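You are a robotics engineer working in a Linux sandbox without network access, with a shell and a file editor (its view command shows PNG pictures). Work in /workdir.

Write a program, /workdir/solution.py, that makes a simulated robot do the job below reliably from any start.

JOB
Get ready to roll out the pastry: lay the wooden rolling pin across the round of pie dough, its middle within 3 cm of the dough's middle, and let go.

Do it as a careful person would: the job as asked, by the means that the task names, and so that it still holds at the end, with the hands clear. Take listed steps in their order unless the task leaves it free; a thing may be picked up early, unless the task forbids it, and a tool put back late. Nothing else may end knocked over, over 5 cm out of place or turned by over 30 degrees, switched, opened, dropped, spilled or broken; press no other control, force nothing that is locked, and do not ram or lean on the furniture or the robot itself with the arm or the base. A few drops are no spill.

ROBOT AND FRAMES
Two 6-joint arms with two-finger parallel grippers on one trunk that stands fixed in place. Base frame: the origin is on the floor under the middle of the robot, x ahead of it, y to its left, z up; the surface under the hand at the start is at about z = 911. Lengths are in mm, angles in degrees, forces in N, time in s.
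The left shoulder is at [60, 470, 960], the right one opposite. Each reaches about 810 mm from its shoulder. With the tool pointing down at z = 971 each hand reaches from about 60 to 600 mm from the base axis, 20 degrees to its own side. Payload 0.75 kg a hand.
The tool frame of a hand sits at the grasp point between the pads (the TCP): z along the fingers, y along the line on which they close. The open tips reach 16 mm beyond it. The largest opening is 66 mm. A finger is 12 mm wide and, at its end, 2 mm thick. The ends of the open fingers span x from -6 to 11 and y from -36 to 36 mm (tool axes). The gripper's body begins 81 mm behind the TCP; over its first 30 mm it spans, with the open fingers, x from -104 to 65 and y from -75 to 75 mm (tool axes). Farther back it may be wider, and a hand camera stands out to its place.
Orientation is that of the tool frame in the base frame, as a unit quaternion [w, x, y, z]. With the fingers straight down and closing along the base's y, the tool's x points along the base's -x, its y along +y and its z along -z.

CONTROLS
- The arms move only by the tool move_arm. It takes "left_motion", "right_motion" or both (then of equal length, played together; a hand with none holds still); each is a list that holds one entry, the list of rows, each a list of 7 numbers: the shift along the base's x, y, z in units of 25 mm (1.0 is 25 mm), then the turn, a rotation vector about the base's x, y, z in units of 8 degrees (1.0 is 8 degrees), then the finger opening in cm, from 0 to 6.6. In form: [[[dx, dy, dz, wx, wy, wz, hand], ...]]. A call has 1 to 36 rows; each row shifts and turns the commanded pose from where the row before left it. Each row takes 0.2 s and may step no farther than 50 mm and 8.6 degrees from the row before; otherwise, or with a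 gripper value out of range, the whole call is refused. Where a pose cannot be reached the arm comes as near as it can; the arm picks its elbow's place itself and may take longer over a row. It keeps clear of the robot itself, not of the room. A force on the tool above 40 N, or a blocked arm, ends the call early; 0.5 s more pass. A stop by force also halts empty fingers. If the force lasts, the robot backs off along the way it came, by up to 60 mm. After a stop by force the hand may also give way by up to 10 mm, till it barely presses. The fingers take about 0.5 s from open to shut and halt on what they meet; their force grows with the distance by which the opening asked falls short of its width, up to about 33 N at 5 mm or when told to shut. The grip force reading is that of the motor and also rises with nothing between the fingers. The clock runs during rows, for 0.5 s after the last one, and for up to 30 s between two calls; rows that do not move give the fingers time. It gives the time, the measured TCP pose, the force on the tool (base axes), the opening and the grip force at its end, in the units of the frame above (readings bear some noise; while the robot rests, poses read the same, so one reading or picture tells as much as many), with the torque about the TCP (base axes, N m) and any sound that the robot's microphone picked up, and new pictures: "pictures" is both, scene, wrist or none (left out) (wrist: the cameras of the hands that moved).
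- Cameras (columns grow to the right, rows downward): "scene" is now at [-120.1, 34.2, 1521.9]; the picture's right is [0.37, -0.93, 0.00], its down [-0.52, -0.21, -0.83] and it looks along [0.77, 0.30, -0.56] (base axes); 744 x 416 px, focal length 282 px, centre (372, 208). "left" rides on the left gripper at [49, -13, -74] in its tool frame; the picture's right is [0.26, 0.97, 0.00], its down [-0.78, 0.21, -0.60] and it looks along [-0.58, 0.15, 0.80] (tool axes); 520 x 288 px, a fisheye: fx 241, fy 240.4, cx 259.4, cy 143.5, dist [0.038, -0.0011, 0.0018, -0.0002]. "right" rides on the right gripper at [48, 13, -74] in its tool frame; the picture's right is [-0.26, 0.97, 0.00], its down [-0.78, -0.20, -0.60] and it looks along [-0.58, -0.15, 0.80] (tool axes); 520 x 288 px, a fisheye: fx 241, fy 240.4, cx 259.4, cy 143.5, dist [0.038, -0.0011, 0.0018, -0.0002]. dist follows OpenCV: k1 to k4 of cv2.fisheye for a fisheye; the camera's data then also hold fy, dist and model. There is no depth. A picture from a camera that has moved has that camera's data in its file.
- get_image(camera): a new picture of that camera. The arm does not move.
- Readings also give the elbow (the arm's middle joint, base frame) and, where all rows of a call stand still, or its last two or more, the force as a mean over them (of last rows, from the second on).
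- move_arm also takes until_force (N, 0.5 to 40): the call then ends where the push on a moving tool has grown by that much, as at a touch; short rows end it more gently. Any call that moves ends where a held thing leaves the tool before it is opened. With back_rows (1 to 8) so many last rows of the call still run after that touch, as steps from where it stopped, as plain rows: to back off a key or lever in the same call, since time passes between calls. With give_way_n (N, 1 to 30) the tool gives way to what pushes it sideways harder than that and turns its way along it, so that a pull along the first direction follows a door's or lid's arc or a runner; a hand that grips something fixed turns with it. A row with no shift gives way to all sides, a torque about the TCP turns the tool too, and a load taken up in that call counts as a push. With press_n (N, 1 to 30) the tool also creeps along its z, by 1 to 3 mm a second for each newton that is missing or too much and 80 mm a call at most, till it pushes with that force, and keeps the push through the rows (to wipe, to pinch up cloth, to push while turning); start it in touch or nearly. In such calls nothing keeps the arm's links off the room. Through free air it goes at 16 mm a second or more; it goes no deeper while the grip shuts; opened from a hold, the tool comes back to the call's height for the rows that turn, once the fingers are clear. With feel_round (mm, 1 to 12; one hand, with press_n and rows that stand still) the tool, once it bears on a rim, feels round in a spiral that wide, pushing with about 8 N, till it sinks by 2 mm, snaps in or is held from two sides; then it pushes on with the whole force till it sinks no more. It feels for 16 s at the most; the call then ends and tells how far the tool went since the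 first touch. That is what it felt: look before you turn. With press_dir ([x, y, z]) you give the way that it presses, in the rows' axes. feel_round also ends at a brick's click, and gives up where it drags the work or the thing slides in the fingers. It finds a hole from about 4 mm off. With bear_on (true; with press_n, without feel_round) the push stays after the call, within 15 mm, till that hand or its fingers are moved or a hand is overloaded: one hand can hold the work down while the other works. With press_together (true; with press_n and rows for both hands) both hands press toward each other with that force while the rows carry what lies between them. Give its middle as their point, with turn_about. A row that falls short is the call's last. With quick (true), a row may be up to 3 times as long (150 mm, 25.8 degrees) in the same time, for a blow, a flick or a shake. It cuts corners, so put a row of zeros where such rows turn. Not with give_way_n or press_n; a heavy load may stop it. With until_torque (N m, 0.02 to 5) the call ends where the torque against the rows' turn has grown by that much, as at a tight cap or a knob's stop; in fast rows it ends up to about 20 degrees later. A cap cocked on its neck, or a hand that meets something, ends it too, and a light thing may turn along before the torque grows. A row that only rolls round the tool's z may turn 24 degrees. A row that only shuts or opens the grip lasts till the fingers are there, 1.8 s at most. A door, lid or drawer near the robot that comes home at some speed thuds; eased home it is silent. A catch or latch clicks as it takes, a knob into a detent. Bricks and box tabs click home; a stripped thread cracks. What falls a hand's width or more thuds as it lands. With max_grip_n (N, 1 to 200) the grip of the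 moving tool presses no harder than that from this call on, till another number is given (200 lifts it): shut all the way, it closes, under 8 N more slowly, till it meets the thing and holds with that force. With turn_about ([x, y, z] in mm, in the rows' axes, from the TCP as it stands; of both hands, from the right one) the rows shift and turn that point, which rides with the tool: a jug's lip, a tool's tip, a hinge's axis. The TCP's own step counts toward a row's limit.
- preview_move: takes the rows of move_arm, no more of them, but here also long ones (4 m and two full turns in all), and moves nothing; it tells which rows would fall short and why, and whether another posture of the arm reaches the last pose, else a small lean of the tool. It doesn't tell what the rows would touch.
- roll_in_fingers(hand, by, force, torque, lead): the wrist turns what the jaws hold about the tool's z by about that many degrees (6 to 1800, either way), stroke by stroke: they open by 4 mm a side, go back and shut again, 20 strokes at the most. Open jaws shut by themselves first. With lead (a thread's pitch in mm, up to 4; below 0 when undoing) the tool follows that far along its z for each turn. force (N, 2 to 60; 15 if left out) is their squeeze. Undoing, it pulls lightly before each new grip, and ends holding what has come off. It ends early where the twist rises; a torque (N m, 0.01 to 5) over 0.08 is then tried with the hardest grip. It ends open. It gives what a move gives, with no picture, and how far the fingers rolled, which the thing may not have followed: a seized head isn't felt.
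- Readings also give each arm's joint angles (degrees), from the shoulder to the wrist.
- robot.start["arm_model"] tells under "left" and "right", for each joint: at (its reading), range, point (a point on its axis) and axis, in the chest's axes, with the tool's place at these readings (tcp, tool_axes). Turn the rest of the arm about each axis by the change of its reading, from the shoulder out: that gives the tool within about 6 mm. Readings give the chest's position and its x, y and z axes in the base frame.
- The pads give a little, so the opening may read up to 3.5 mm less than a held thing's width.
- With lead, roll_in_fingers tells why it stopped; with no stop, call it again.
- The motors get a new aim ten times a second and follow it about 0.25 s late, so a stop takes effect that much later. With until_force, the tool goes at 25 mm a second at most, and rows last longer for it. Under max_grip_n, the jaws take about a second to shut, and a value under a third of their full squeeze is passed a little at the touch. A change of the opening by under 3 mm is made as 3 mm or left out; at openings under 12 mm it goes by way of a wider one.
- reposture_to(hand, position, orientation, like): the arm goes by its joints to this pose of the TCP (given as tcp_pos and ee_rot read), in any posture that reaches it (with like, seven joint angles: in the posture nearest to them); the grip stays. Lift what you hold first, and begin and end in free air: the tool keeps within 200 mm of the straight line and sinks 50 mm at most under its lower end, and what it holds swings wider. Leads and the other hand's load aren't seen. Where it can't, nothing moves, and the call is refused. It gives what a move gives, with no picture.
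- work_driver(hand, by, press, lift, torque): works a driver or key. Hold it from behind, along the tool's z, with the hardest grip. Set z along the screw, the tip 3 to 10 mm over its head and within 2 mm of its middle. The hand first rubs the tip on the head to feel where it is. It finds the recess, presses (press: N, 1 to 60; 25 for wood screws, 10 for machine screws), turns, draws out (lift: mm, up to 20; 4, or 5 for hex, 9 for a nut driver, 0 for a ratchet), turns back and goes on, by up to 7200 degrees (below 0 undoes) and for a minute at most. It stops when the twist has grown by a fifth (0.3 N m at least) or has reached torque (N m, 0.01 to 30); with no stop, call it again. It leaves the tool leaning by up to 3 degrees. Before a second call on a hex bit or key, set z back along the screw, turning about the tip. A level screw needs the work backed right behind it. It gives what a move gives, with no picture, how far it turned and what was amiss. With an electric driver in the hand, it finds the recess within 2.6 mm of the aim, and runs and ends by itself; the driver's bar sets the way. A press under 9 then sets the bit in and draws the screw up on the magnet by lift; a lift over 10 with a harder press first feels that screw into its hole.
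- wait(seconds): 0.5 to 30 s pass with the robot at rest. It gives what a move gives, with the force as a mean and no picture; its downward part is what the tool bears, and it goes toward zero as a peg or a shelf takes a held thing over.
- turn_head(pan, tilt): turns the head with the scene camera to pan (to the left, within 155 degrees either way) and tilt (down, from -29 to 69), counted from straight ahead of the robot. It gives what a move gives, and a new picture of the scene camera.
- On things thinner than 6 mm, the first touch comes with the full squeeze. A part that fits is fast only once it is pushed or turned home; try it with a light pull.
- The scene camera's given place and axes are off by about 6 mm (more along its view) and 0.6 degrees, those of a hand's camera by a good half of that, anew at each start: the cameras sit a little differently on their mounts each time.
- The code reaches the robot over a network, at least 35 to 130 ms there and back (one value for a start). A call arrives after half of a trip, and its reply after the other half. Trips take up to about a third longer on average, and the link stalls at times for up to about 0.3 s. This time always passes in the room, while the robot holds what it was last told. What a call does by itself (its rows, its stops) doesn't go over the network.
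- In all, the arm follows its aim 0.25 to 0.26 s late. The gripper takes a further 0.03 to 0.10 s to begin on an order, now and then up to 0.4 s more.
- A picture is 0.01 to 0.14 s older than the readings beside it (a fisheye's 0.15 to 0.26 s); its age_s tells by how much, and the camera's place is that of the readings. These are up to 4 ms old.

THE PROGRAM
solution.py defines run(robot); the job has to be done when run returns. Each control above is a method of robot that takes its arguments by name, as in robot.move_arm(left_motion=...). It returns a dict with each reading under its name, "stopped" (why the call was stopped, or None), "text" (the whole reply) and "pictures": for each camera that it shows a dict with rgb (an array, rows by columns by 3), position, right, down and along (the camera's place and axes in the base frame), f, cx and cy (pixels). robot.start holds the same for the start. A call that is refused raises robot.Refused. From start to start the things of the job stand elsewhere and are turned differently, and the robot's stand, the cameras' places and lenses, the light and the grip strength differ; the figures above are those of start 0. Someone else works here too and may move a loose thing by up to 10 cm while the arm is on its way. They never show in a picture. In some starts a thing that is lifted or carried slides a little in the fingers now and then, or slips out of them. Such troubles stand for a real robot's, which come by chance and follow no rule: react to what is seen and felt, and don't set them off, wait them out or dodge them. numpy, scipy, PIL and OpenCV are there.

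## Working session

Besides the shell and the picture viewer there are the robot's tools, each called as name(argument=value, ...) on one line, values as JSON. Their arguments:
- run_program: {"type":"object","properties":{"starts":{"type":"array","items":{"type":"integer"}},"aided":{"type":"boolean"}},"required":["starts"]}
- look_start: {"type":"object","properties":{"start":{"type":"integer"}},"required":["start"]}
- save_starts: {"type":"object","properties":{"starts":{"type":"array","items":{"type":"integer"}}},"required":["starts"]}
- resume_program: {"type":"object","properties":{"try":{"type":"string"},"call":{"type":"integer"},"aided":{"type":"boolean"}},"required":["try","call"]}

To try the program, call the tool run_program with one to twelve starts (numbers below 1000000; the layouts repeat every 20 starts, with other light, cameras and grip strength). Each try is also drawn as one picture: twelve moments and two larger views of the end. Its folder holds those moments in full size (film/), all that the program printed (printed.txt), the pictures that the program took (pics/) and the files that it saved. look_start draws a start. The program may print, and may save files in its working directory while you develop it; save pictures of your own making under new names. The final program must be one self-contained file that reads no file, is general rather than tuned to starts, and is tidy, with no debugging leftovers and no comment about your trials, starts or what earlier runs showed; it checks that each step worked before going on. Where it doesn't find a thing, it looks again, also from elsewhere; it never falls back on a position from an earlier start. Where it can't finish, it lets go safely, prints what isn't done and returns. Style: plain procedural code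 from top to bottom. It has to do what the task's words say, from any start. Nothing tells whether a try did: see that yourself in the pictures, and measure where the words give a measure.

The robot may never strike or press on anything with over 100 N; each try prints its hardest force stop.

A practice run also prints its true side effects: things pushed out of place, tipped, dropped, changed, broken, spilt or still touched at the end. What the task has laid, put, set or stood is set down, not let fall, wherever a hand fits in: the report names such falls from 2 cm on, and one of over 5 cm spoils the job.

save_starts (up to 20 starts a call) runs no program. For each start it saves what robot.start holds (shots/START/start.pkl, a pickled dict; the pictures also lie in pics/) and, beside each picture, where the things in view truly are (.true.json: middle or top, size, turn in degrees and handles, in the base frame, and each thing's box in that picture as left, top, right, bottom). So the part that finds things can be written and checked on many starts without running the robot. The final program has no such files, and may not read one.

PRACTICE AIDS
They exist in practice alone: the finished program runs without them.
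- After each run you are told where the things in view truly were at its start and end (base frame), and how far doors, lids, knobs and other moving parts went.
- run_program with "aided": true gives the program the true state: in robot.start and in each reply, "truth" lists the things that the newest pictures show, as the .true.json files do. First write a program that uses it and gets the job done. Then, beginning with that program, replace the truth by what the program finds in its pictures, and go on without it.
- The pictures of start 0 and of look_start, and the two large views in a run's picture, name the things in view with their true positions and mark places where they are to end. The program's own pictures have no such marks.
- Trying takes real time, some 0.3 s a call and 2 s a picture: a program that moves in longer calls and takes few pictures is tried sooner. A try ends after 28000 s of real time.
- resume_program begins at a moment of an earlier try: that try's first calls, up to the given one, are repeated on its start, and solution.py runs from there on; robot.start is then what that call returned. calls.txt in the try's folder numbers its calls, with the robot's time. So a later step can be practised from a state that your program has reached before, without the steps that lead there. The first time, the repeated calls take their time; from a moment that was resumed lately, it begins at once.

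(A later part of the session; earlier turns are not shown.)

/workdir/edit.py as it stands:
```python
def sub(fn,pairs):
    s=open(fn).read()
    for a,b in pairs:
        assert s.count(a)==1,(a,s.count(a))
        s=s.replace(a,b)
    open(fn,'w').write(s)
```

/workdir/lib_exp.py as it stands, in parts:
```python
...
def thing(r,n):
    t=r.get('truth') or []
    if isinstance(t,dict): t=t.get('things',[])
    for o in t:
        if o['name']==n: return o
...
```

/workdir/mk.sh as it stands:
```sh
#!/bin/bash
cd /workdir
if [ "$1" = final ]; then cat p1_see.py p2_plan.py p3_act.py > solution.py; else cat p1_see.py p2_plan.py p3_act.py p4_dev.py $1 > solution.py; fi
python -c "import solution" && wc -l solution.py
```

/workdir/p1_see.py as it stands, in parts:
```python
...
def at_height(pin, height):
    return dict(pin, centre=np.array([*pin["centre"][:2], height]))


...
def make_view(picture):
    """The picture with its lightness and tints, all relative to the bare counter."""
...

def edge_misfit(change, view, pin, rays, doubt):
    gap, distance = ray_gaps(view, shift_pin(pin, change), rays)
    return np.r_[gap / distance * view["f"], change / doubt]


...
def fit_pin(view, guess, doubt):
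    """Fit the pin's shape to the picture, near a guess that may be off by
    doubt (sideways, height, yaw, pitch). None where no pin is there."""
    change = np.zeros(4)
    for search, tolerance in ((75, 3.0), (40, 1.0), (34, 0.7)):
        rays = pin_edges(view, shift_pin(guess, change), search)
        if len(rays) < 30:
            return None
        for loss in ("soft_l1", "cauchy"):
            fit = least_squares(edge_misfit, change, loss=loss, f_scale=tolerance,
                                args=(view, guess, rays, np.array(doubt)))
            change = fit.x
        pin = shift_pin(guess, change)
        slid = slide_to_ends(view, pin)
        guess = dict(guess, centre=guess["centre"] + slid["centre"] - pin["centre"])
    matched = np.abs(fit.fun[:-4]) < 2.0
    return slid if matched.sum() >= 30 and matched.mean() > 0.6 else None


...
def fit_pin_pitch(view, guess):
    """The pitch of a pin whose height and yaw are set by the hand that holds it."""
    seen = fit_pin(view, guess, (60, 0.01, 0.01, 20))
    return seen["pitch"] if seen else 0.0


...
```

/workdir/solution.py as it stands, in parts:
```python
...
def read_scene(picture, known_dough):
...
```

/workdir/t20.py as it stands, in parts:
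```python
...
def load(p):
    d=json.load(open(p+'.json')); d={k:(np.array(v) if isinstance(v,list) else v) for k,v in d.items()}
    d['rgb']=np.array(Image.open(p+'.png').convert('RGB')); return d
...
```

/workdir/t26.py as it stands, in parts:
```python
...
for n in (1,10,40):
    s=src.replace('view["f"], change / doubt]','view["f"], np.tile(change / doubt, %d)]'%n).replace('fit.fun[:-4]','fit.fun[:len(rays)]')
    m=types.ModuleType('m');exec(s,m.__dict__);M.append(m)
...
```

```bash
cd /workdir && python - <<'E'
from edit import sub
sub('p1_see.py',[('''def edge_misfit(change, view, pin, rays, doubt):
''','''def edge_misfit(change, view, pin, rays, doubt):
    """Misfits in pixels; the guess counts as much as a short run of edge points."""
'''),('view["f"], change / doubt]','view["f"], np.tile(change / doubt, 40)]'),('fit.fun[:-4]','fit.fun[:len(rays)]')])
E
./mk.sh final
cat > t27.py <<'E'
import glob,pickle,numpy as np
from multiprocessing import Pool
import solution as S, good_v1 as O
from lib_exp import thing
def one(fn):
    L=pickle.load(open(fn,'rb'));out=[];d=[None,None]
    for i,(t,r) in enumerate(L):
        a=thing(r,'rolling pin');b=thing(r,'pie dough')
        if r['_call']=='turn_head' and a and b:
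            row=[]
            for k,m in enumerate((O,S)):
                sc=m.read_scene(r['pictures']['scene'],d[k])
                if sc is None: row+=[99,99];continue
                d[k]=sc['dough'];row+=list((sc['pin']['centre']-d[k]['centre']-np.array(a['centre'])+b['centre'])[:2])
            out.append((fn[5:17],i,row))
        if t.endswith('lift_pin/head_view'):
            pin=r['_loc']['scene']['pin']
            print(fn[5:17],i,'pitch',round(S.fit_pin_pitch(S.make_view(r['pictures']['scene']),S.at_height(pin,S.CARRY_Z)),1),'true tilt',a['tilt'])
    return out
R=sum(Pool().map(one,sorted(glob.glob('runs/01[689]_*/log.pkl')+glob.glob('runs/02*/log.pkl'))),[])
A=np.array([r[2] for r in R]);print(len(A),A.mean(0).round(1),A.std(0).round(1),np.abs(A).max(0).round(1))
E
python t27.py; awk 'length>110' solution.py; python -m pyflakes solution.py 2>&1 | head; sed -n '/^def aim_grip/,$p' solution.py
```

```text
759 solution.py
019_start65/ 18 pitch 10.1 true tilt 10
019_start65/ 31 pitch 8.5 true tilt 10
019_start65/ 46 pitch -0.1 true tilt 8
019_start68/ 64 pitch -0.0 true tilt 40
020_start202 19 pitch -0.3 true tilt 1
020_start49/ 100 pitch -0.8 true tilt 50
019_start202 19 pitch 0.6 true tilt 1
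019_start202 48 pitch -10.4 true tilt 19
019_start202 62 pitch 0.6 true tilt 10
020_start51/ 20 pitch -0.1 true tilt 1
79 [ 2.  -0.6  2.  -0.6] [3.1 2.8 3.1 2.8] [11. 10. 11. 10.]
python3.13: No module named pyflakes
def aim_grip(now, grip, pin, lengthwise=False):
    """Correct a grip by what its hand's camera sees: across the pin and, where
    an end is in close view, lengthwise. Tells whether the pin was seen."""
    hand = grip["hand"]
    position, rotation = tool_pose(now, hand)
    view = make_view(now["pictures"][hand])
    mount = camera_mount_error(view, position, rotation, now[hand + "_opening"])
    view["position"] = view["position"] + rotation.apply(mount)
    seen = fit_pin_from_hand(view, dict(pin, centre=pin["centre"] + grip["shift"]))
    if seen is None:
        return False
    pad, axis = position + rotation.apply(PAD), pin_axis(pin)
    skew = Rotation.from_rotvec(np.cross(axis, pin_axis(seen)))
    shift = pad + skew.inv().apply(seen["centre"] - pad) - pin["centre"]
    if not lengthwise:
        shift += ((grip["shift"] - shift) @ axis) * axis
    # One camera tells height and pitch poorly, so these corrections are bounded.
    shift[2] = np.clip(0.7 * shift[2], -8, 6)
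    turn = np.clip(rotation.inv().apply(skew.as_rotvec(degrees=True)), -7, 7)
    grip.update(shift=shift, turn=Rotation.from_rotvec(turn, degrees=True))
    return True


def pin_has_moved(now, pin):
    seen = fit_pin_from_head(make_view(now["pictures"]["scene"]), pin)
    return seen is not None and (np.linalg.norm(seen["centre"] - pin["centre"]) > 20
                                 or abs(seen["yaw"] - pin["yaw"]) > 4)


def reach_for_pin(robot, now, scene, grips):
    """Bring the open fingers down around the pin in stages, with a look at each."""
    pin, hands = scene["pin"], [grip["hand"] for grip in grips]
    opening = free_opening(pin)
    if len(grips) == 1:
        # One hand has to hit the balance point, so it first looks at the pin's end.
        over_end = [dict(grips[0], along=(PIN_HALF + 25) * SIDE[hands[0]])]
        move(robot, now, grip_poses(over_end, pin, 130), opening)
        settle(robot, now, grip_poses(over_end, pin, 80), opening, within=12.0)
        hold_still(robot, now, hands, opening, pictures="wrist")
        if not aim_grip(now, grips[0], pin, lengthwise=True):
            return "the hand's camera does not see the pin's end"
    else:
        move(robot, now, grip_poses(grips, pin, 100), opening)

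    if not settle(robot, now, grip_poses(grips, pin, 58), opening, step=25.0, within=9.0):
        return "the hands do not get above the pin"
    for stage in ("above", "around"):
        hold_still(robot, now, hands, opening, pictures="both")
        if pin_has_moved(now, pin):
            return "the pin has moved"
        if not all(aim_grip(now, grip, pin) for grip in grips):
            return "a hand's camera does not see the pin"
        if stage == "above":
            settle(robot, now, grip_poses(grips, pin, 45), opening, step=15.0, within=5.0)
            move(robot, now, grip_poses(grips, pin, 10), opening, step=10.0, until_force=15)
    return None


def lift_pin(robot, now, scene, grips):
    """Shut the fingers and lift the pin. Where it tips in a single hand, it is
    put back and taken nearer to its heavy end."""
    pin, hands = scene["pin"], [grip["hand"] for grip in grips]
    raised = at_height(pin, CARRY_Z)
    for stride in (10, 8, 6, None):
        if not settle(robot, now, grip_poses(grips, pin), free_opening(pin), step=8.0, within=3.0):
            return "the fingers do not get around the pin"
        hold_still(robot, now, hands, 44, rows=1)
        hold_still(robot, now, hands, 0, rows=3)
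        if holding(now, grips) != hands:
            return "the fingers missed the pin"
        if not carry_to(robot, now, grips, raised, within=6.0):
            return "the pin did not come up with the hands"
        if len(grips) == 2 or stride is None:
            return None
        hold_still(robot, now, hands, 0, rows=5)
        pitch = fit_pin_pitch(head_view(robot), raised)
        if abs(pitch) < 4.5:
            return None
        set_down(robot, now, hands)
        hold_still(robot, now, hands, free_opening(pin), rows=3)
        grips[0]["shift"] = grips[0]["shift"] - np.sign(pitch) * stride * pin_axis(pin)


def carry_pin(robot, now, scene, grips):
    """Carry the pin to above the dough, and follow the dough if that has been moved."""
    for _ in range(5):
        view = head_view(robot)
        seen = fit_pin_from_head(view, scene["pin"]) or scene["pin"]
        dough = follow_dough(view, seen, scene["dough"])
        if dough is None:
            return "the dough is no longer to be seen"
        scene["dough"] = dough
        if off_centre(scene) < 5:
            return None
        goal = plan_goal(scene["room"], grips, scene["pin"], dough)
        if goal is None:
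            return "the dough cannot be reached with this grip"
        path = plan_path(scene["room"], scene["pin"], goal)
        for pose in path:
            if not carry_to(robot, now, grips, pose, within=5.0 if pose is path[-1] else 12.0):
                return "the pin slipped or was held up on its way"
            scene["pin"] = pose
    return "the dough keeps moving"


def lay_pin(robot, now, scene, grips):
    """Set the pin down on the dough and look before letting go: where it lies
    off the middle, it is lifted and set down again."""
    for _ in range(3):
        problem = carry_pin(robot, now, scene, grips)
        if problem:
            return problem
        set_down(robot, now, [grip["hand"] for grip in grips])
        meant = at_height(scene["pin"], ON_DOUGH_Z)
        seen = fit_pin_from_head(head_view(robot), meant) or meant
        error, axis = seen["centre"] - meant["centre"], pin_axis(meant)
        if len(grips) == 2:
            # Two hands hide the pin's ends, so only the error across it is known.
            error -= (error @ axis) * axis
        if np.linalg.norm(error) < LET_GO_WITHIN:
            break
        scene["pin"] = dict(meant, centre=meant["centre"] + error)
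        for grip in grips:
            grip["shift"] = grip["shift"] - error
    return None


def run(robot):
    now = dict(robot.start)
    problem = None
    scene = survey(robot, now)
    for _ in range(ATTEMPTS):
        if scene is None or off_centre(scene) < LEAVE_WITHIN:
            break
        plan = plan_grips(scene["room"], scene["pin"], scene["dough"])
        if plan is None:
            problem = "the arms cannot reach both the pin and the dough"
            break
        grips, scene["pin"]["roll"] = plan
        problem = (reach_for_pin(robot, now, scene, grips)
                   or lift_pin(robot, now, scene, grips)
                   or lay_pin(robot, now, scene, grips))
        if problem:
            print("Starting over:", problem)
            if holding(now, grips):
                set_down(robot, now, holding(now, grips))
        let_go(robot, now, [grip["hand"] for grip in grips], free_opening(scene["pin"]))
        scene = survey(robot, now, scene["dough"])

    if scene is None:
        print("Not done: the rolling pin or the dough is not to be seen.")
    elif off_centre(scene) > TOLERANCE:
        print(f"Not done: the pin lies {off_centre(scene):.0f} mm from the dough's middle;",
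              problem or "it did not stay where it was laid")
    else:
        print(f"The pin lies across the dough, {off_centre(scene):.0f} mm from its middle.")
```

run_program(starts=[300,301,302,303,304,305,306,307,308,309])

```text
start 300: the program ran to its end; ended at 56 s after 36 calls; force stops 0; side effects: none; picture: runs/021_start300/film.png
truly, at the start (base frame, mm): rolling pin middle [406.0, 145.0, 931.0], turned -90.0 degrees; pie dough middle [577.0, 127.0, 918.0]; baking unit top drawer middle [481.0, 240.0, 744.0], slid to 0.0 (shut 0.0, open 420.0); cherry pie middle [579.0, 570.0, 939.0], turned -90.0 degrees; white pie dish middle [579.0, 570.0, 932.0], turned -90.0 degrees; oven mode dial middle [224.0, -362.0, 817.0], turned to 0.0 degrees (shut 0.0, open 270.0)
truly, at the end (base frame, mm): rolling pin middle [583.0, 123.0, 944.0], turned -102.0 degrees; pie dough middle [577.0, 127.0, 918.0]; front left hob knob middle [388.0, -428.0, 924.0], turned to 0.0 degrees (shut 0.0, open 180.0); back left hob knob middle [388.0, -518.0, 924.0], turned to 0.0 degrees (shut 0.0, open 180.0); back right hob knob middle [388.0, -608.0, 924.0], turned to 0.0 degrees (shut 0.0, open 180.0); front right hob knob middle [388.0, -698.0, 924.0], turned to 0.0 degrees (shut 0.0, open 180.0); cherry pie middle [579.0, 570.0, 939.0], turned -90.0 degrees; oven mode dial middle [224.0, -362.0, 817.0], turned to 0.0 degrees (shut 0.0, open 270.0); white pie dish middle [579.0, 570.0, 932.0], turned -90.0 degrees; hob grate middle [623.0, -384.0, 931.0], turned -90.0 degrees; oven temperature dial middle [224.0, -702.0, 817.0], turned to 0.0 degrees (shut 0.0, open 260.0)
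truly, parts that move: baking unit top drawer slides from 0 (shut) to 420 (open) mm: 0 at the start, 0 to 0 on the way, 0 at the end; oven mode dial turns from 0 (shut) to 270 (open) degrees: 0 at the start, 0 to 0 on the way, 0 at the end; front left hob knob turns from 0 (shut) to 180 (open) degrees: 0 at the start, 0 to 0 on the way, 0 at the end; back left hob knob turns from 0 (shut) to 180 (open) degrees: 0 at the start, 0 to 0 on the way, 0 at the end; back right hob knob turns from 0 (shut) to 180 (open) degrees: 0 at the start, 0 to 0 on the way, 0 at the end; front right hob knob turns from 0 (shut) to 180 (open) degrees: 0 at the start, 0 to 0 on the way, 0 at the end; oven temperature dial turns from 0 (shut) to 260 (open) degrees: 0 at the start, 0 to 0 on the way, 0 at the end; baking unit middle drawer slides from 0 (shut) to 420 (open) mm: 0 at the start, 0 to 0 on the way, 0 at the end
The pin lies across the dough, 12 mm from its middle.

start 301: the program ran to its end; ended at 53 s after 34 calls; force stops 0; side effects: none; picture: runs/021_start301/film.png
truly, at the start (base frame, mm): rolling pin middle [391.0, -6.0, 931.0], turned -90.0 degrees; pie dough middle [669.0, -50.0, 918.0]; front left hob knob middle [388.0, -528.0, 924.0], turned to 0.0 degrees (shut 0.0, open 180.0); baking unit top drawer middle [481.0, 140.0, 744.0], slid to 0.0 (shut 0.0, open 420.0); oven mode dial middle [224.0, -462.0, 817.0], turned to 0.0 degrees (shut 0.0, open 270.0)
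truly, at the end (base frame, mm): rolling pin middle [671.0, -51.0, 943.0], turned -74.0 degrees; pie dough middle [669.0, -50.0, 918.0]; front left hob knob middle [388.0, -528.0, 924.0], turned to 0.0 degrees (shut 0.0, open 180.0); back left hob knob middle [388.0, -618.0, 924.0], turned to 0.0 degrees (shut 0.0, open 180.0); back right hob knob middle [388.0, -708.0, 924.0], turned to 0.0 degrees (shut 0.0, open 180.0); oven mode dial middle [224.0, -462.0, 817.0], turned to 0.0 degrees (shut 0.0, open 270.0); cherry pie middle [575.0, 470.0, 939.0], turned -90.0 degrees; white pie dish middle [575.0, 470.0, 932.0], turned -90.0 degrees; hob grate middle [623.0, -484.0, 931.0], turned -90.0 degrees; front right hob knob middle [388.0, -798.0, 924.0], turned to 0.0 degrees (shut 0.0, open 180.0); pastry strip middle [476.0, 797.0, 916.0]
truly, parts that move: front left hob knob turns from 0 (shut) to 180 (open) degrees: 0 at the start, 0 to 0 on the way, 0 at the end; baking unit top drawer slides from 0 (shut) to 420 (open) mm: 0 at the start, 0 to 0 on the way, 0 at the end; oven mode dial turns from 0 (shut) to 270 (open) degrees: 0 at the start, 0 to 0 on the way, 0 at the end; back left hob knob turns from 0 (shut) to 180 (open) degrees: 0 at the start, 0 to 0 on the way, 0 at the end; back right hob knob turns from 0 (shut) to 180 (open) degrees: 0 at the start, 0 to 0 on the way, 0 at the end; front right hob knob turns from 0 (shut) to 180 (open) degrees: 0 at the start, 0 to 0 on the way, 0 at the end; baking unit middle drawer slides from 0 (shut) to 420 (open) mm: 0 at the start, 0 to 0 on the way, 0 at the end
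The pin lies across the dough, 5 mm from its middle.

start 302: the program ran to its end; ended at 71 s after 48 calls; force stops 0; side effects: none; picture: runs/021_start302/film.png
truly, at the start (base frame, mm): rolling pin middle [419.0, 81.0, 931.0], turned -90.0 degrees; pie dough middle [580.0, 181.0, 918.0]; cherry pie middle [485.0, 509.0, 939.0], turned -90.0 degrees; white pie dish middle [485.0, 509.0, 932.0], turned -90.0 degrees; oven mode dial middle [274.0, -362.0, 817.0], turned to 0.0 degrees (shut 0.0, open 270.0)
truly, at the end (base frame, mm): rolling pin middle [574.0, 177.0, 943.0], turned -39.0 degrees; pie dough middle [580.0, 181.0, 918.0]; front left hob knob middle [438.0, -428.0, 924.0], turned to 0.0 degrees (shut 0.0, open 180.0); back left hob knob middle [438.0, -518.0, 924.0], turned to 0.0 degrees (shut 0.0, open 180.0); cherry pie middle [485.0, 509.0, 939.0], turned -90.0 degrees; back right hob knob middle [438.0, -608.0, 924.0], turned to 0.0 degrees (shut 0.0, open 180.0); white pie dish middle [485.0, 509.0, 932.0], turned -90.0 degrees; front right hob knob middle [438.0, -698.0, 924.0], turned to 0.0 degrees (shut 0.0, open 180.0); oven mode dial middle [274.0, -362.0, 817.0], turned to 0.0 degrees (shut 0.0, open 270.0); oven temperature dial middle [274.0, -702.0, 817.0], turned to 0.0 degrees (shut 0.0, open 260.0); hob grate middle [673.0, -384.0, 931.0], turned -90.0 degrees
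truly, parts that move: oven mode dial turns from 0 (shut) to 270 (open) degrees: 0 at the start, 0 to 0 on the way, 0 at the end; back right hob knob turns from 0 (shut) to 180 (open) degrees: 0 at the start, 0 to 0 on the way, 0 at the end; front right hob knob turns from 0 (shut) to 180 (open) degrees: 0 at the start, 0 to 0 on the way, 0 at the end; oven temperature dial turns from 0 (shut) to 260 (open) degrees: 0 at the start, 0 to 0 on the way, 0 at the end; back left hob knob turns from 0 (shut) to 180 (open) degrees: 0 at the start, 0 to 0 on the way, 0 at the end; front left hob knob turns from 0 (shut) to 180 (open) degrees: 0 at the start, 0 to 0 on the way, 0 at the end; baking unit top drawer slides from 0 (shut) to 420 (open) mm: 0 at the start, 0 to 0 on the way, 0 at the end
The pin lies across the dough, 7 mm from its middle.

start 303: the program ran to its end; ended at 58 s after 36 calls; force stops 0; side effects: none; picture: runs/021_start303/film.png
truly, at the start (base frame, mm): rolling pin middle [294.0, 49.0, 931.0], turned -90.0 degrees; pie dough middle [443.0, 77.0, 918.0]; oven mode dial middle [224.0, -362.0, 817.0], turned to 0.0 degrees (shut 0.0, open 270.0); front left hob knob middle [388.0, -428.0, 924.0], turned to 0.0 degrees (shut 0.0, open 180.0); cherry pie middle [354.0, 570.0, 939.0], turned -90.0 degrees; baking unit top drawer middle [481.0, 240.0, 744.0], slid to 0.0 (shut 0.0, open 420.0); white pie dish middle [354.0, 570.0, 932.0], turned -90.0 degrees
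truly, at the end (base frame, mm): rolling pin middle [446.0, 82.0, 945.0], turned -112.0 degrees; pie dough middle [443.0, 77.0, 918.0]; front left hob knob middle [388.0, -428.0, 924.0], turned to 0.0 degrees (shut 0.0, open 180.0); back left hob knob middle [388.0, -518.0, 924.0], turned to 0.0 degrees (shut 0.0, open 180.0); cherry pie middle [354.0, 570.0, 939.0], turned -90.0 degrees; white pie dish middle [354.0, 570.0, 932.0], turned -90.0 degrees; back right hob knob middle [388.0, -608.0, 924.0], turned to 0.0 degrees (shut 0.0, open 180.0); front right hob knob middle [388.0, -698.0, 924.0], turned to 0.0 degrees (shut 0.0, open 180.0); oven mode dial middle [224.0, -362.0, 817.0], turned to 0.0 degrees (shut 0.0, open 270.0); flour bowl middle [599.0, 530.0, 944.0], turned -90.0 degrees; hob grate middle [624.0, -384.0, 931.0], turned -90.0 degrees; egg wash ramekin middle [559.0, 675.0, 933.0], turned -90.0 degrees; oven temperature dial middle [224.0, -702.0, 817.0], turned to 0.0 degrees (shut 0.0, open 260.0)
truly, parts that move: oven mode dial turns from 0 (shut) to 270 (open) degrees: 0 at the start, 0 to 0 on the way, 0 at the end; front left hob knob turns from 0 (shut) to 180 (open) degrees: 0 at the start, 0 to 0 on the way, 0 at the end; baking unit top drawer slides from 0 (shut) to 420 (open) mm: 0 at the start, 0 to 0 on the way, 0 at the end; back left hob knob turns from 0 (shut) to 180 (open) degrees: 0 at the start, 0 to 0 on the way, 0 at the end; back right hob knob turns from 0 (shut) to 180 (open) degrees: 0 at the start, 0 to 0 on the way, 0 at the end; front right hob knob turns from 0 (shut) to 180 (open) degrees: 0 at the start, 0 to 0 on the way, 0 at the end; oven temperature dial turns from 0 (shut) to 260 (open) degrees: 0 at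 the start, 0 to 0 on the way, 0 at the end
The pin lies across the dough, 10 mm from its middle.

start 304: the program ran to its end; ended at 55 s after 35 calls; force stops 0; side effects: none; picture: runs/021_start304/film.png
truly, at the start (base frame, mm): rolling pin middle [342.0, 82.0, 931.0], turned -90.0 degrees; pie dough middle [494.0, 89.0, 918.0]; cherry pie middle [435.0, 515.0, 939.0], turned -90.0 degrees; white pie dish middle [435.0, 515.0, 932.0], turned -90.0 degrees; baking unit top drawer middle [481.0, 240.0, 744.0], slid to 0.0 (shut 0.0, open 420.0); front left hob knob middle [388.0, -428.0, 924.0], turned to 0.0 degrees (shut 0.0, open 180.0); oven mode dial middle [224.0, -362.0, 817.0], turned to 0.0 degrees (shut 0.0, open 270.0)
truly, at the end (base frame, mm): rolling pin middle [498.0, 88.0, 944.0], turned -102.0 degrees; pie dough middle [494.0, 89.0, 918.0]; front left hob knob middle [388.0, -428.0, 924.0], turned to 0.0 degrees (shut 0.0, open 180.0); cherry pie middle [435.0, 515.0, 939.0], turned -90.0 degrees; back left hob knob middle [388.0, -518.0, 924.0], turned to 0.0 degrees (shut 0.0, open 180.0); white pie dish middle [435.0, 515.0, 932.0], turned -90.0 degrees; back right hob knob middle [388.0, -608.0, 924.0], turned to 0.0 degrees (shut 0.0, open 180.0); front right hob knob middle [388.0, -698.0, 924.0], turned to 0.0 degrees (shut 0.0, open 180.0); oven mode dial middle [224.0, -362.0, 817.0], turned to 0.0 degrees (shut 0.0, open 270.0); hob grate middle [623.0, -384.0, 931.0], turned -90.0 degrees; oven temperature dial middle [224.0, -702.0, 817.0], turned to 0.0 degrees (shut 0.0, open 260.0); flour bowl middle [680.0, 475.0, 944.0], turned -90.0 degrees; egg wash ramekin middle [640.0, 620.0, 933.0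], turned -90.0 degrees; pastry strip middle [336.0, 842.0, 916.0]
truly, parts that move: baking unit top drawer slides from 0 (shut) to 420 (open) mm: 0 at the start, 0 to 0 on the way, 0 at the end; front left hob knob turns from 0 (shut) to 180 (open) degrees: 0 at the start, 0 to 0 on the way, 0 at the end; oven mode dial turns from 0 (shut) to 270 (open) degrees: 0 at the start, 0 to 0 on the way, 0 at the end; back left hob knob turns from 0 (shut) to 180 (open) degrees: 0 at the start, 0 to 0 on the way, 0 at the end; back right hob knob turns from 0 (shut) to 180 (open) degrees: 0 at the start, 0 to 0 on the way, 0 at the end; front right hob knob turns from 0 (shut) to 180 (open) degrees: 0 at the start, 0 to 0 on the way, 0 at the end; oven temperature dial turns from 0 (shut) to 260 (open) degrees: 0 at the start, 0 to 0 on the way, 0 at the end
The pin lies across the dough, 5 mm from its middle.

start 305: the program ran to its end; ended at 58 s after 38 calls; force stops 0; side effects: none; picture: runs/021_start305/film.png
truly, at the start (base frame, mm): rolling pin middle [431.0, 60.0, 931.0], turned -90.0 degrees; pie dough middle [594.0, 193.0, 918.0]; cherry pie middle [483.0, 520.0, 939.0], turned -90.0 degrees; white pie dish middle [483.0, 520.0, 932.0], turned -90.0 degrees
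truly, at the end (base frame, mm): rolling pin middle [595.0, 186.0, 944.0], turned -40.0 degrees; pie dough middle [594.0, 193.0, 918.0]; front left hob knob middle [388.0, -478.0, 924.0], turned to 0.0 degrees (shut 0.0, open 180.0); back left hob knob middle [388.0, -568.0, 924.0], turned to 0.0 degrees (shut 0.0, open 180.0); cherry pie middle [483.0, 520.0, 939.0], turned -90.0 degrees; back right hob knob middle [388.0, -658.0, 924.0], turned to 0.0 degrees (shut 0.0, open 180.0); white pie dish middle [483.0, 520.0, 932.0], turned -90.0 degrees; oven mode dial middle [224.0, -412.0, 817.0], turned to 0.0 degrees (shut 0.0, open 270.0); front right hob knob middle [388.0, -748.0, 924.0], turned to 0.0 degrees (shut 0.0, open 180.0); hob grate middle [623.0, -434.0, 931.0], turned -90.0 degrees; oven temperature dial middle [223.0, -752.0, 817.0], turned to 0.0 degrees (shut 0.0, open 260.0)
truly, parts that move: front left hob knob turns from 0 (shut) to 180 (open) degrees: 0 at the start, 0 to 0 on the way, 0 at the end; back left hob knob turns from 0 (shut) to 180 (open) degrees: 0 at the start, 0 to 0 on the way, 0 at the end; back right hob knob turns from 0 (shut) to 180 (open) degrees: 0 at the start, 0 to 0 on the way, 0 at the end; oven mode dial turns from 0 (shut) to 270 (open) degrees: 0 at the start, 0 to 0 on the way, 0 at the end; front right hob knob turns from 0 (shut) to 180 (open) degrees: 0 at the start, 0 to 0 on the way, 0 at the end; baking unit top drawer slides from 0 (shut) to 420 (open) mm: 0 at the start, 0 to 0 on the way, 0 at the end; oven temperature dial turns from 0 (shut) to 260 (open) degrees: 0 at the start, 0 to 0 on the way, 0 at the end
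The pin lies across the dough, 12 mm from its middle.

start 306: the program ran to its end; ended at 47 s after 31 calls; force stops 0; side effects: none; picture: runs/021_start306/film.png
truly, at the start (base frame, mm): rolling pin middle [333.0, 53.0, 931.0], turned -90.0 degrees; pie dough middle [554.0, 19.0, 918.0]; cherry pie middle [386.0, 470.0, 939.0], turned -90.0 degrees; white pie dish middle [386.0, 470.0, 932.0], turned -90.0 degrees; baking unit top drawer middle [481.0, 140.0, 744.0], slid to 0.0 (shut 0.0, open 420.0); flour bowl middle [631.0, 430.0, 944.0], turned -90.0 degrees
truly, at the end (base frame, mm): rolling pin middle [558.0, 18.0, 944.0], turned -93.0 degrees; pie dough middle [554.0, 19.0, 918.0]; cherry pie middle [386.0, 470.0, 939.0], turned -90.0 degrees; white pie dish middle [386.0, 470.0, 932.0], turned -90.0 degrees; front left hob knob middle [388.0, -528.0, 924.0], turned to 0.0 degrees (shut 0.0, open 180.0); back left hob knob middle [388.0, -618.0, 924.0], turned to 0.0 degrees (shut 0.0, open 180.0); back right hob knob middle [388.0, -708.0, 924.0], turned to 0.0 degrees (shut 0.0, open 180.0); oven mode dial middle [224.0, -462.0, 817.0], turned to 0.0 degrees (shut 0.0, open 270.0); egg wash ramekin middle [591.0, 575.0, 933.0], turned -90.0 degrees; hob grate middle [624.0, -484.0, 931.0], turned -90.0 degrees; flour bowl middle [631.0, 430.0, 944.0], turned -90.0 degrees; pastry strip middle [286.0, 797.0, 916.0]; pastry strip middle [333.0, 796.0, 916.0]; pastry strip middle [377.0, 800.0, 916.0]; front right hob knob middle [388.0, -798.0, 924.0], turned to 0.0 degrees (shut 0.0, open 180.0); pastry strip middle [426.0, 797.0, 916.0]
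truly, parts that move: baking unit top drawer slides from 0 (shut) to 420 (open) mm: 0 at the start, 0 to 0 on the way, 0 at the end; front left hob knob turns from 0 (shut) to 180 (open) degrees: 0 at the start, 0 to 0 on the way, 0 at the end; back left hob knob turns from 0 (shut) to 180 (open) degrees: 0 at the start, 0 to 0 on the way, 0 at the end; back right hob knob turns from 0 (shut) to 180 (open) degrees: 0 at the start, 0 to 0 on the way, 0 at the end; oven mode dial turns from 0 (shut) to 270 (open) degrees: 0 at the start, 0 to 0 on the way, 0 at the end; front right hob knob turns from 0 (shut) to 180 (open) degrees: 0 at the start, 0 to 0 on the way, 0 at the end
The pin lies across the dough, 6 mm from its middle.

start 307: the program ran to its end; ended at 62 s after 39 calls; force stops 0; side effects: none; picture: runs/021_start307/film.png
truly, at the start (base frame, mm): rolling pin middle [300.0, 161.0, 931.0], turned -90.0 degrees; pie dough middle [599.0, 116.0, 918.0]; back right hob knob middle [388.0, -508.0, 924.0], turned to 0.0 degrees (shut 0.0, open 180.0); back left hob knob middle [388.0, -418.0, 924.0], turned to 0.0 degrees (shut 0.0, open 180.0); front right hob knob middle [388.0, -598.0, 924.0], turned to 0.0 degrees (shut 0.0, open 180.0); front left hob knob middle [388.0, -328.0, 924.0], turned to 0.0 degrees (shut 0.0, open 180.0); oven temperature dial middle [224.0, -602.0, 817.0], turned to 0.0 degrees (shut 0.0, open 260.0); baking unit top drawer middle [481.0, 340.0, 744.0], slid to 0.0 (shut 0.0, open 420.0); oven mode dial middle [224.0, -262.0, 817.0], turned to 0.0 degrees (shut 0.0, open 270.0); cherry pie middle [435.0, 631.0, 939.0], turned -90.0 degrees; hob grate middle [624.0, -642.0, 931.0], turned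 -90.0 degrees; white pie dish middle [435.0, 631.0, 932.0], turned -90.0 degrees; hob grate middle [624.0, -284.0, 931.0], turned -90.0 degrees
truly, at the end (base frame, mm): rolling pin middle [598.0, 113.0, 941.0], turned -132.0 degrees; pie dough middle [598.0, 117.0, 918.0]; back right hob knob middle [388.0, -508.0, 924.0], turned to 0.0 degrees (shut 0.0, open 180.0); back left hob knob middle [388.0, -418.0, 924.0], turned to 0.0 degrees (shut 0.0, open 180.0); front right hob knob middle [388.0, -598.0, 924.0], turned to 0.0 degrees (shut 0.0, open 180.0); front left hob knob middle [388.0, -328.0, 924.0], turned to 0.0 degrees (shut 0.0, open 180.0); cherry pie middle [435.0, 631.0, 939.0], turned -90.0 degrees; white pie dish middle [435.0, 631.0, 932.0], turned -90.0 degrees; oven temperature dial middle [224.0, -602.0, 817.0], turned to 0.0 degrees (shut 0.0, open 260.0); oven mode dial middle [224.0, -262.0, 817.0], turned to 0.0 degrees (shut 0.0, open 270.0); hob grate middle [624.0, -642.0, 931.0], turned -90.0 degrees; hob grate middle [624.0, -284.0, 931.0], turned -90.0 degrees
truly, parts that move: back right hob knob turns from 0 (shut) to 180 (open) degrees: 0 at the start, 0 to 0 on the way, 0 at the end; back left hob knob turns from 0 (shut) to 180 (open) degrees: 0 at the start, 0 to 0 on the way, 0 at the end; front right hob knob turns from 0 (shut) to 180 (open) degrees: 0 at the start, 0 to 0 on the way, 0 at the end; front left hob knob turns from 0 (shut) to 180 (open) degrees: 0 at the start, 0 to 0 on the way, 0 at the end; oven temperature dial turns from 0 (shut) to 260 (open) degrees: 0 at the start, 0 to 0 on the way, 0 at the end; baking unit top drawer slides from 0 (shut) to 420 (open) mm: 0 at the start, 0 to 0 on the way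, 0 at the end; oven mode dial turns from 0 (shut) to 270 (open) degrees: 0 at the start, 0 to 0 on the way, 0 at the end
The pin lies across the dough, 7 mm from its middle.

start 308: the program ran to its end; ended at 55 s after 33 calls; force stops 0; side effects: none; picture: runs/021_start308/film.png
truly, at the start (base frame, mm): rolling pin middle [425.0, 84.0, 931.0], turned -90.0 degrees; pie dough middle [587.0, 179.0, 918.0]; cherry pie middle [486.0, 570.0, 939.0], turned -90.0 degrees; baking unit top drawer middle [481.0, 240.0, 744.0], slid to 0.0 (shut 0.0, open 420.0); white pie dish middle [486.0, 570.0, 932.0], turned -90.0 degrees; oven mode dial middle [224.0, -362.0, 817.0], turned to 0.0 degrees (shut 0.0, open 270.0); front left hob knob middle [388.0, -428.0, 924.0], turned to 0.0 degrees (shut 0.0, open 180.0)
truly, at the end (base frame, mm): rolling pin middle [599.0, 184.0, 944.0], turned -111.0 degrees; pie dough middle [587.0, 179.0, 918.0]; back left hob knob middle [388.0, -518.0, 924.0], turned to 0.0 degrees (shut 0.0, open 180.0); front left hob knob middle [388.0, -428.0, 924.0], turned to 0.0 degrees (shut 0.0, open 180.0); back right hob knob middle [388.0, -608.0, 924.0], turned to 0.0 degrees (shut 0.0, open 180.0); cherry pie middle [486.0, 570.0, 939.0], turned -90.0 degrees; white pie dish middle [486.0, 570.0, 932.0], turned -90.0 degrees; front right hob knob middle [388.0, -698.0, 924.0], turned to 0.0 degrees (shut 0.0, open 180.0); oven mode dial middle [224.0, -362.0, 817.0], turned to 0.0 degrees (shut 0.0, open 270.0); hob grate middle [624.0, -384.0, 931.0], turned -90.0 degrees; oven temperature dial middle [224.0, -702.0, 817.0], turned to 0.0 degrees (shut 0.0, open 260.0)
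truly, parts that move: baking unit top drawer slides from 0 (shut) to 420 (open) mm: 0 at the start, 0 to 0 on the way, 0 at the end; oven mode dial turns from 0 (shut) to 270 (open) degrees: 0 at the start, 0 to 0 on the way, 0 at the end; front left hob knob turns from 0 (shut) to 180 (open) degrees: 0 at the start, 0 to 0 on the way, 0 at the end; back left hob knob turns from 0 (shut) to 180 (open) degrees: 0 at the start, 0 to 0 on the way, 0 at the end; back right hob knob turns from 0 (shut) to 180 (open) degrees: 0 at the start, 0 to 0 on the way, 0 at the end; front right hob knob turns from 0 (shut) to 180 (open) degrees: 0 at the start, 0 to 0 on the way, 0 at the end; oven temperature dial turns from 0 (shut) to 260 (open) degrees: 0 at the start, 0 to 0 on the way, 0 at the end; baking unit middle drawer slides from 0 (shut) to 420 (open) mm: 0 at the start, 0 to 0 on the way, 0 at the end
The pin lies across the dough, 13 mm from its middle.

start 309: the program ran to its end; ended at 61 s after 36 calls; force stops 0; side effects: none; picture: runs/021_start309/film.png
truly, at the start (base frame, mm): rolling pin middle [327.0, 148.0, 931.0], turned -90.0 degrees; pie dough middle [563.0, 88.0, 918.0]; front left hob knob middle [388.0, -378.0, 924.0], turned to 0.0 degrees (shut 0.0, open 180.0); oven mode dial middle [224.0, -312.0, 817.0], turned to 0.0 degrees (shut 0.0, open 270.0); baking unit top drawer middle [481.0, 290.0, 744.0], slid to 0.0 (shut 0.0, open 420.0); back left hob knob middle [388.0, -468.0, 924.0], turned to 0.0 degrees (shut 0.0, open 180.0)
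truly, at the end (base frame, mm): rolling pin middle [572.0, 87.0, 944.0], turned -128.0 degrees; pie dough middle [563.0, 88.0, 918.0]; back left hob knob middle [388.0, -468.0, 924.0], turned to 0.0 degrees (shut 0.0, open 180.0); back right hob knob middle [388.0, -558.0, 924.0], turned to 0.0 degrees (shut 0.0, open 180.0); front left hob knob middle [388.0, -378.0, 924.0], turned to 0.0 degrees (shut 0.0, open 180.0); cherry pie middle [377.0, 620.0, 939.0], turned -90.0 degrees; white pie dish middle [377.0, 620.0, 932.0], turned -90.0 degrees; front right hob knob middle [388.0, -648.0, 924.0], turned to 0.0 degrees (shut 0.0, open 180.0); oven mode dial middle [224.0, -312.0, 817.0], turned to 0.0 degrees (shut 0.0, open 270.0); oven temperature dial middle [224.0, -652.0, 817.0], turned to 0.0 degrees (shut 0.0, open 260.0); flour bowl middle [622.0, 580.0, 944.0], turned -90.0 degrees; hob grate middle [623.0, -334.0, 931.0], turned -90.0 degrees
truly, parts that move: front left hob knob turns from 0 (shut) to 180 (open) degrees: 0 at the start, 0 to 0 on the way, 0 at the end; oven mode dial turns from 0 (shut) to 270 (open) degrees: 0 at the start, 0 to 0 on the way, 0 at the end; baking unit top drawer slides from 0 (shut) to 420 (open) mm: 0 at the start, 0 to 0 on the way, 0 at the end; back left hob knob turns from 0 (shut) to 180 (open) degrees: 0 at the start, 0 to 0 on the way, 0 at the end; back right hob knob turns from 0 (shut) to 180 (open) degrees: 0 at the start, 0 to 0 on the way, 0 at the end; front right hob knob turns from 0 (shut) to 180 (open) degrees: 0 at the start, 0 to 0 on the way, 0 at the end; oven temperature dial turns from 0 (shut) to 260 (open) degrees: 0 at the start, 0 to 0 on the way, 0 at the end
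The pin lies across the dough, 17 mm from its middle.
```

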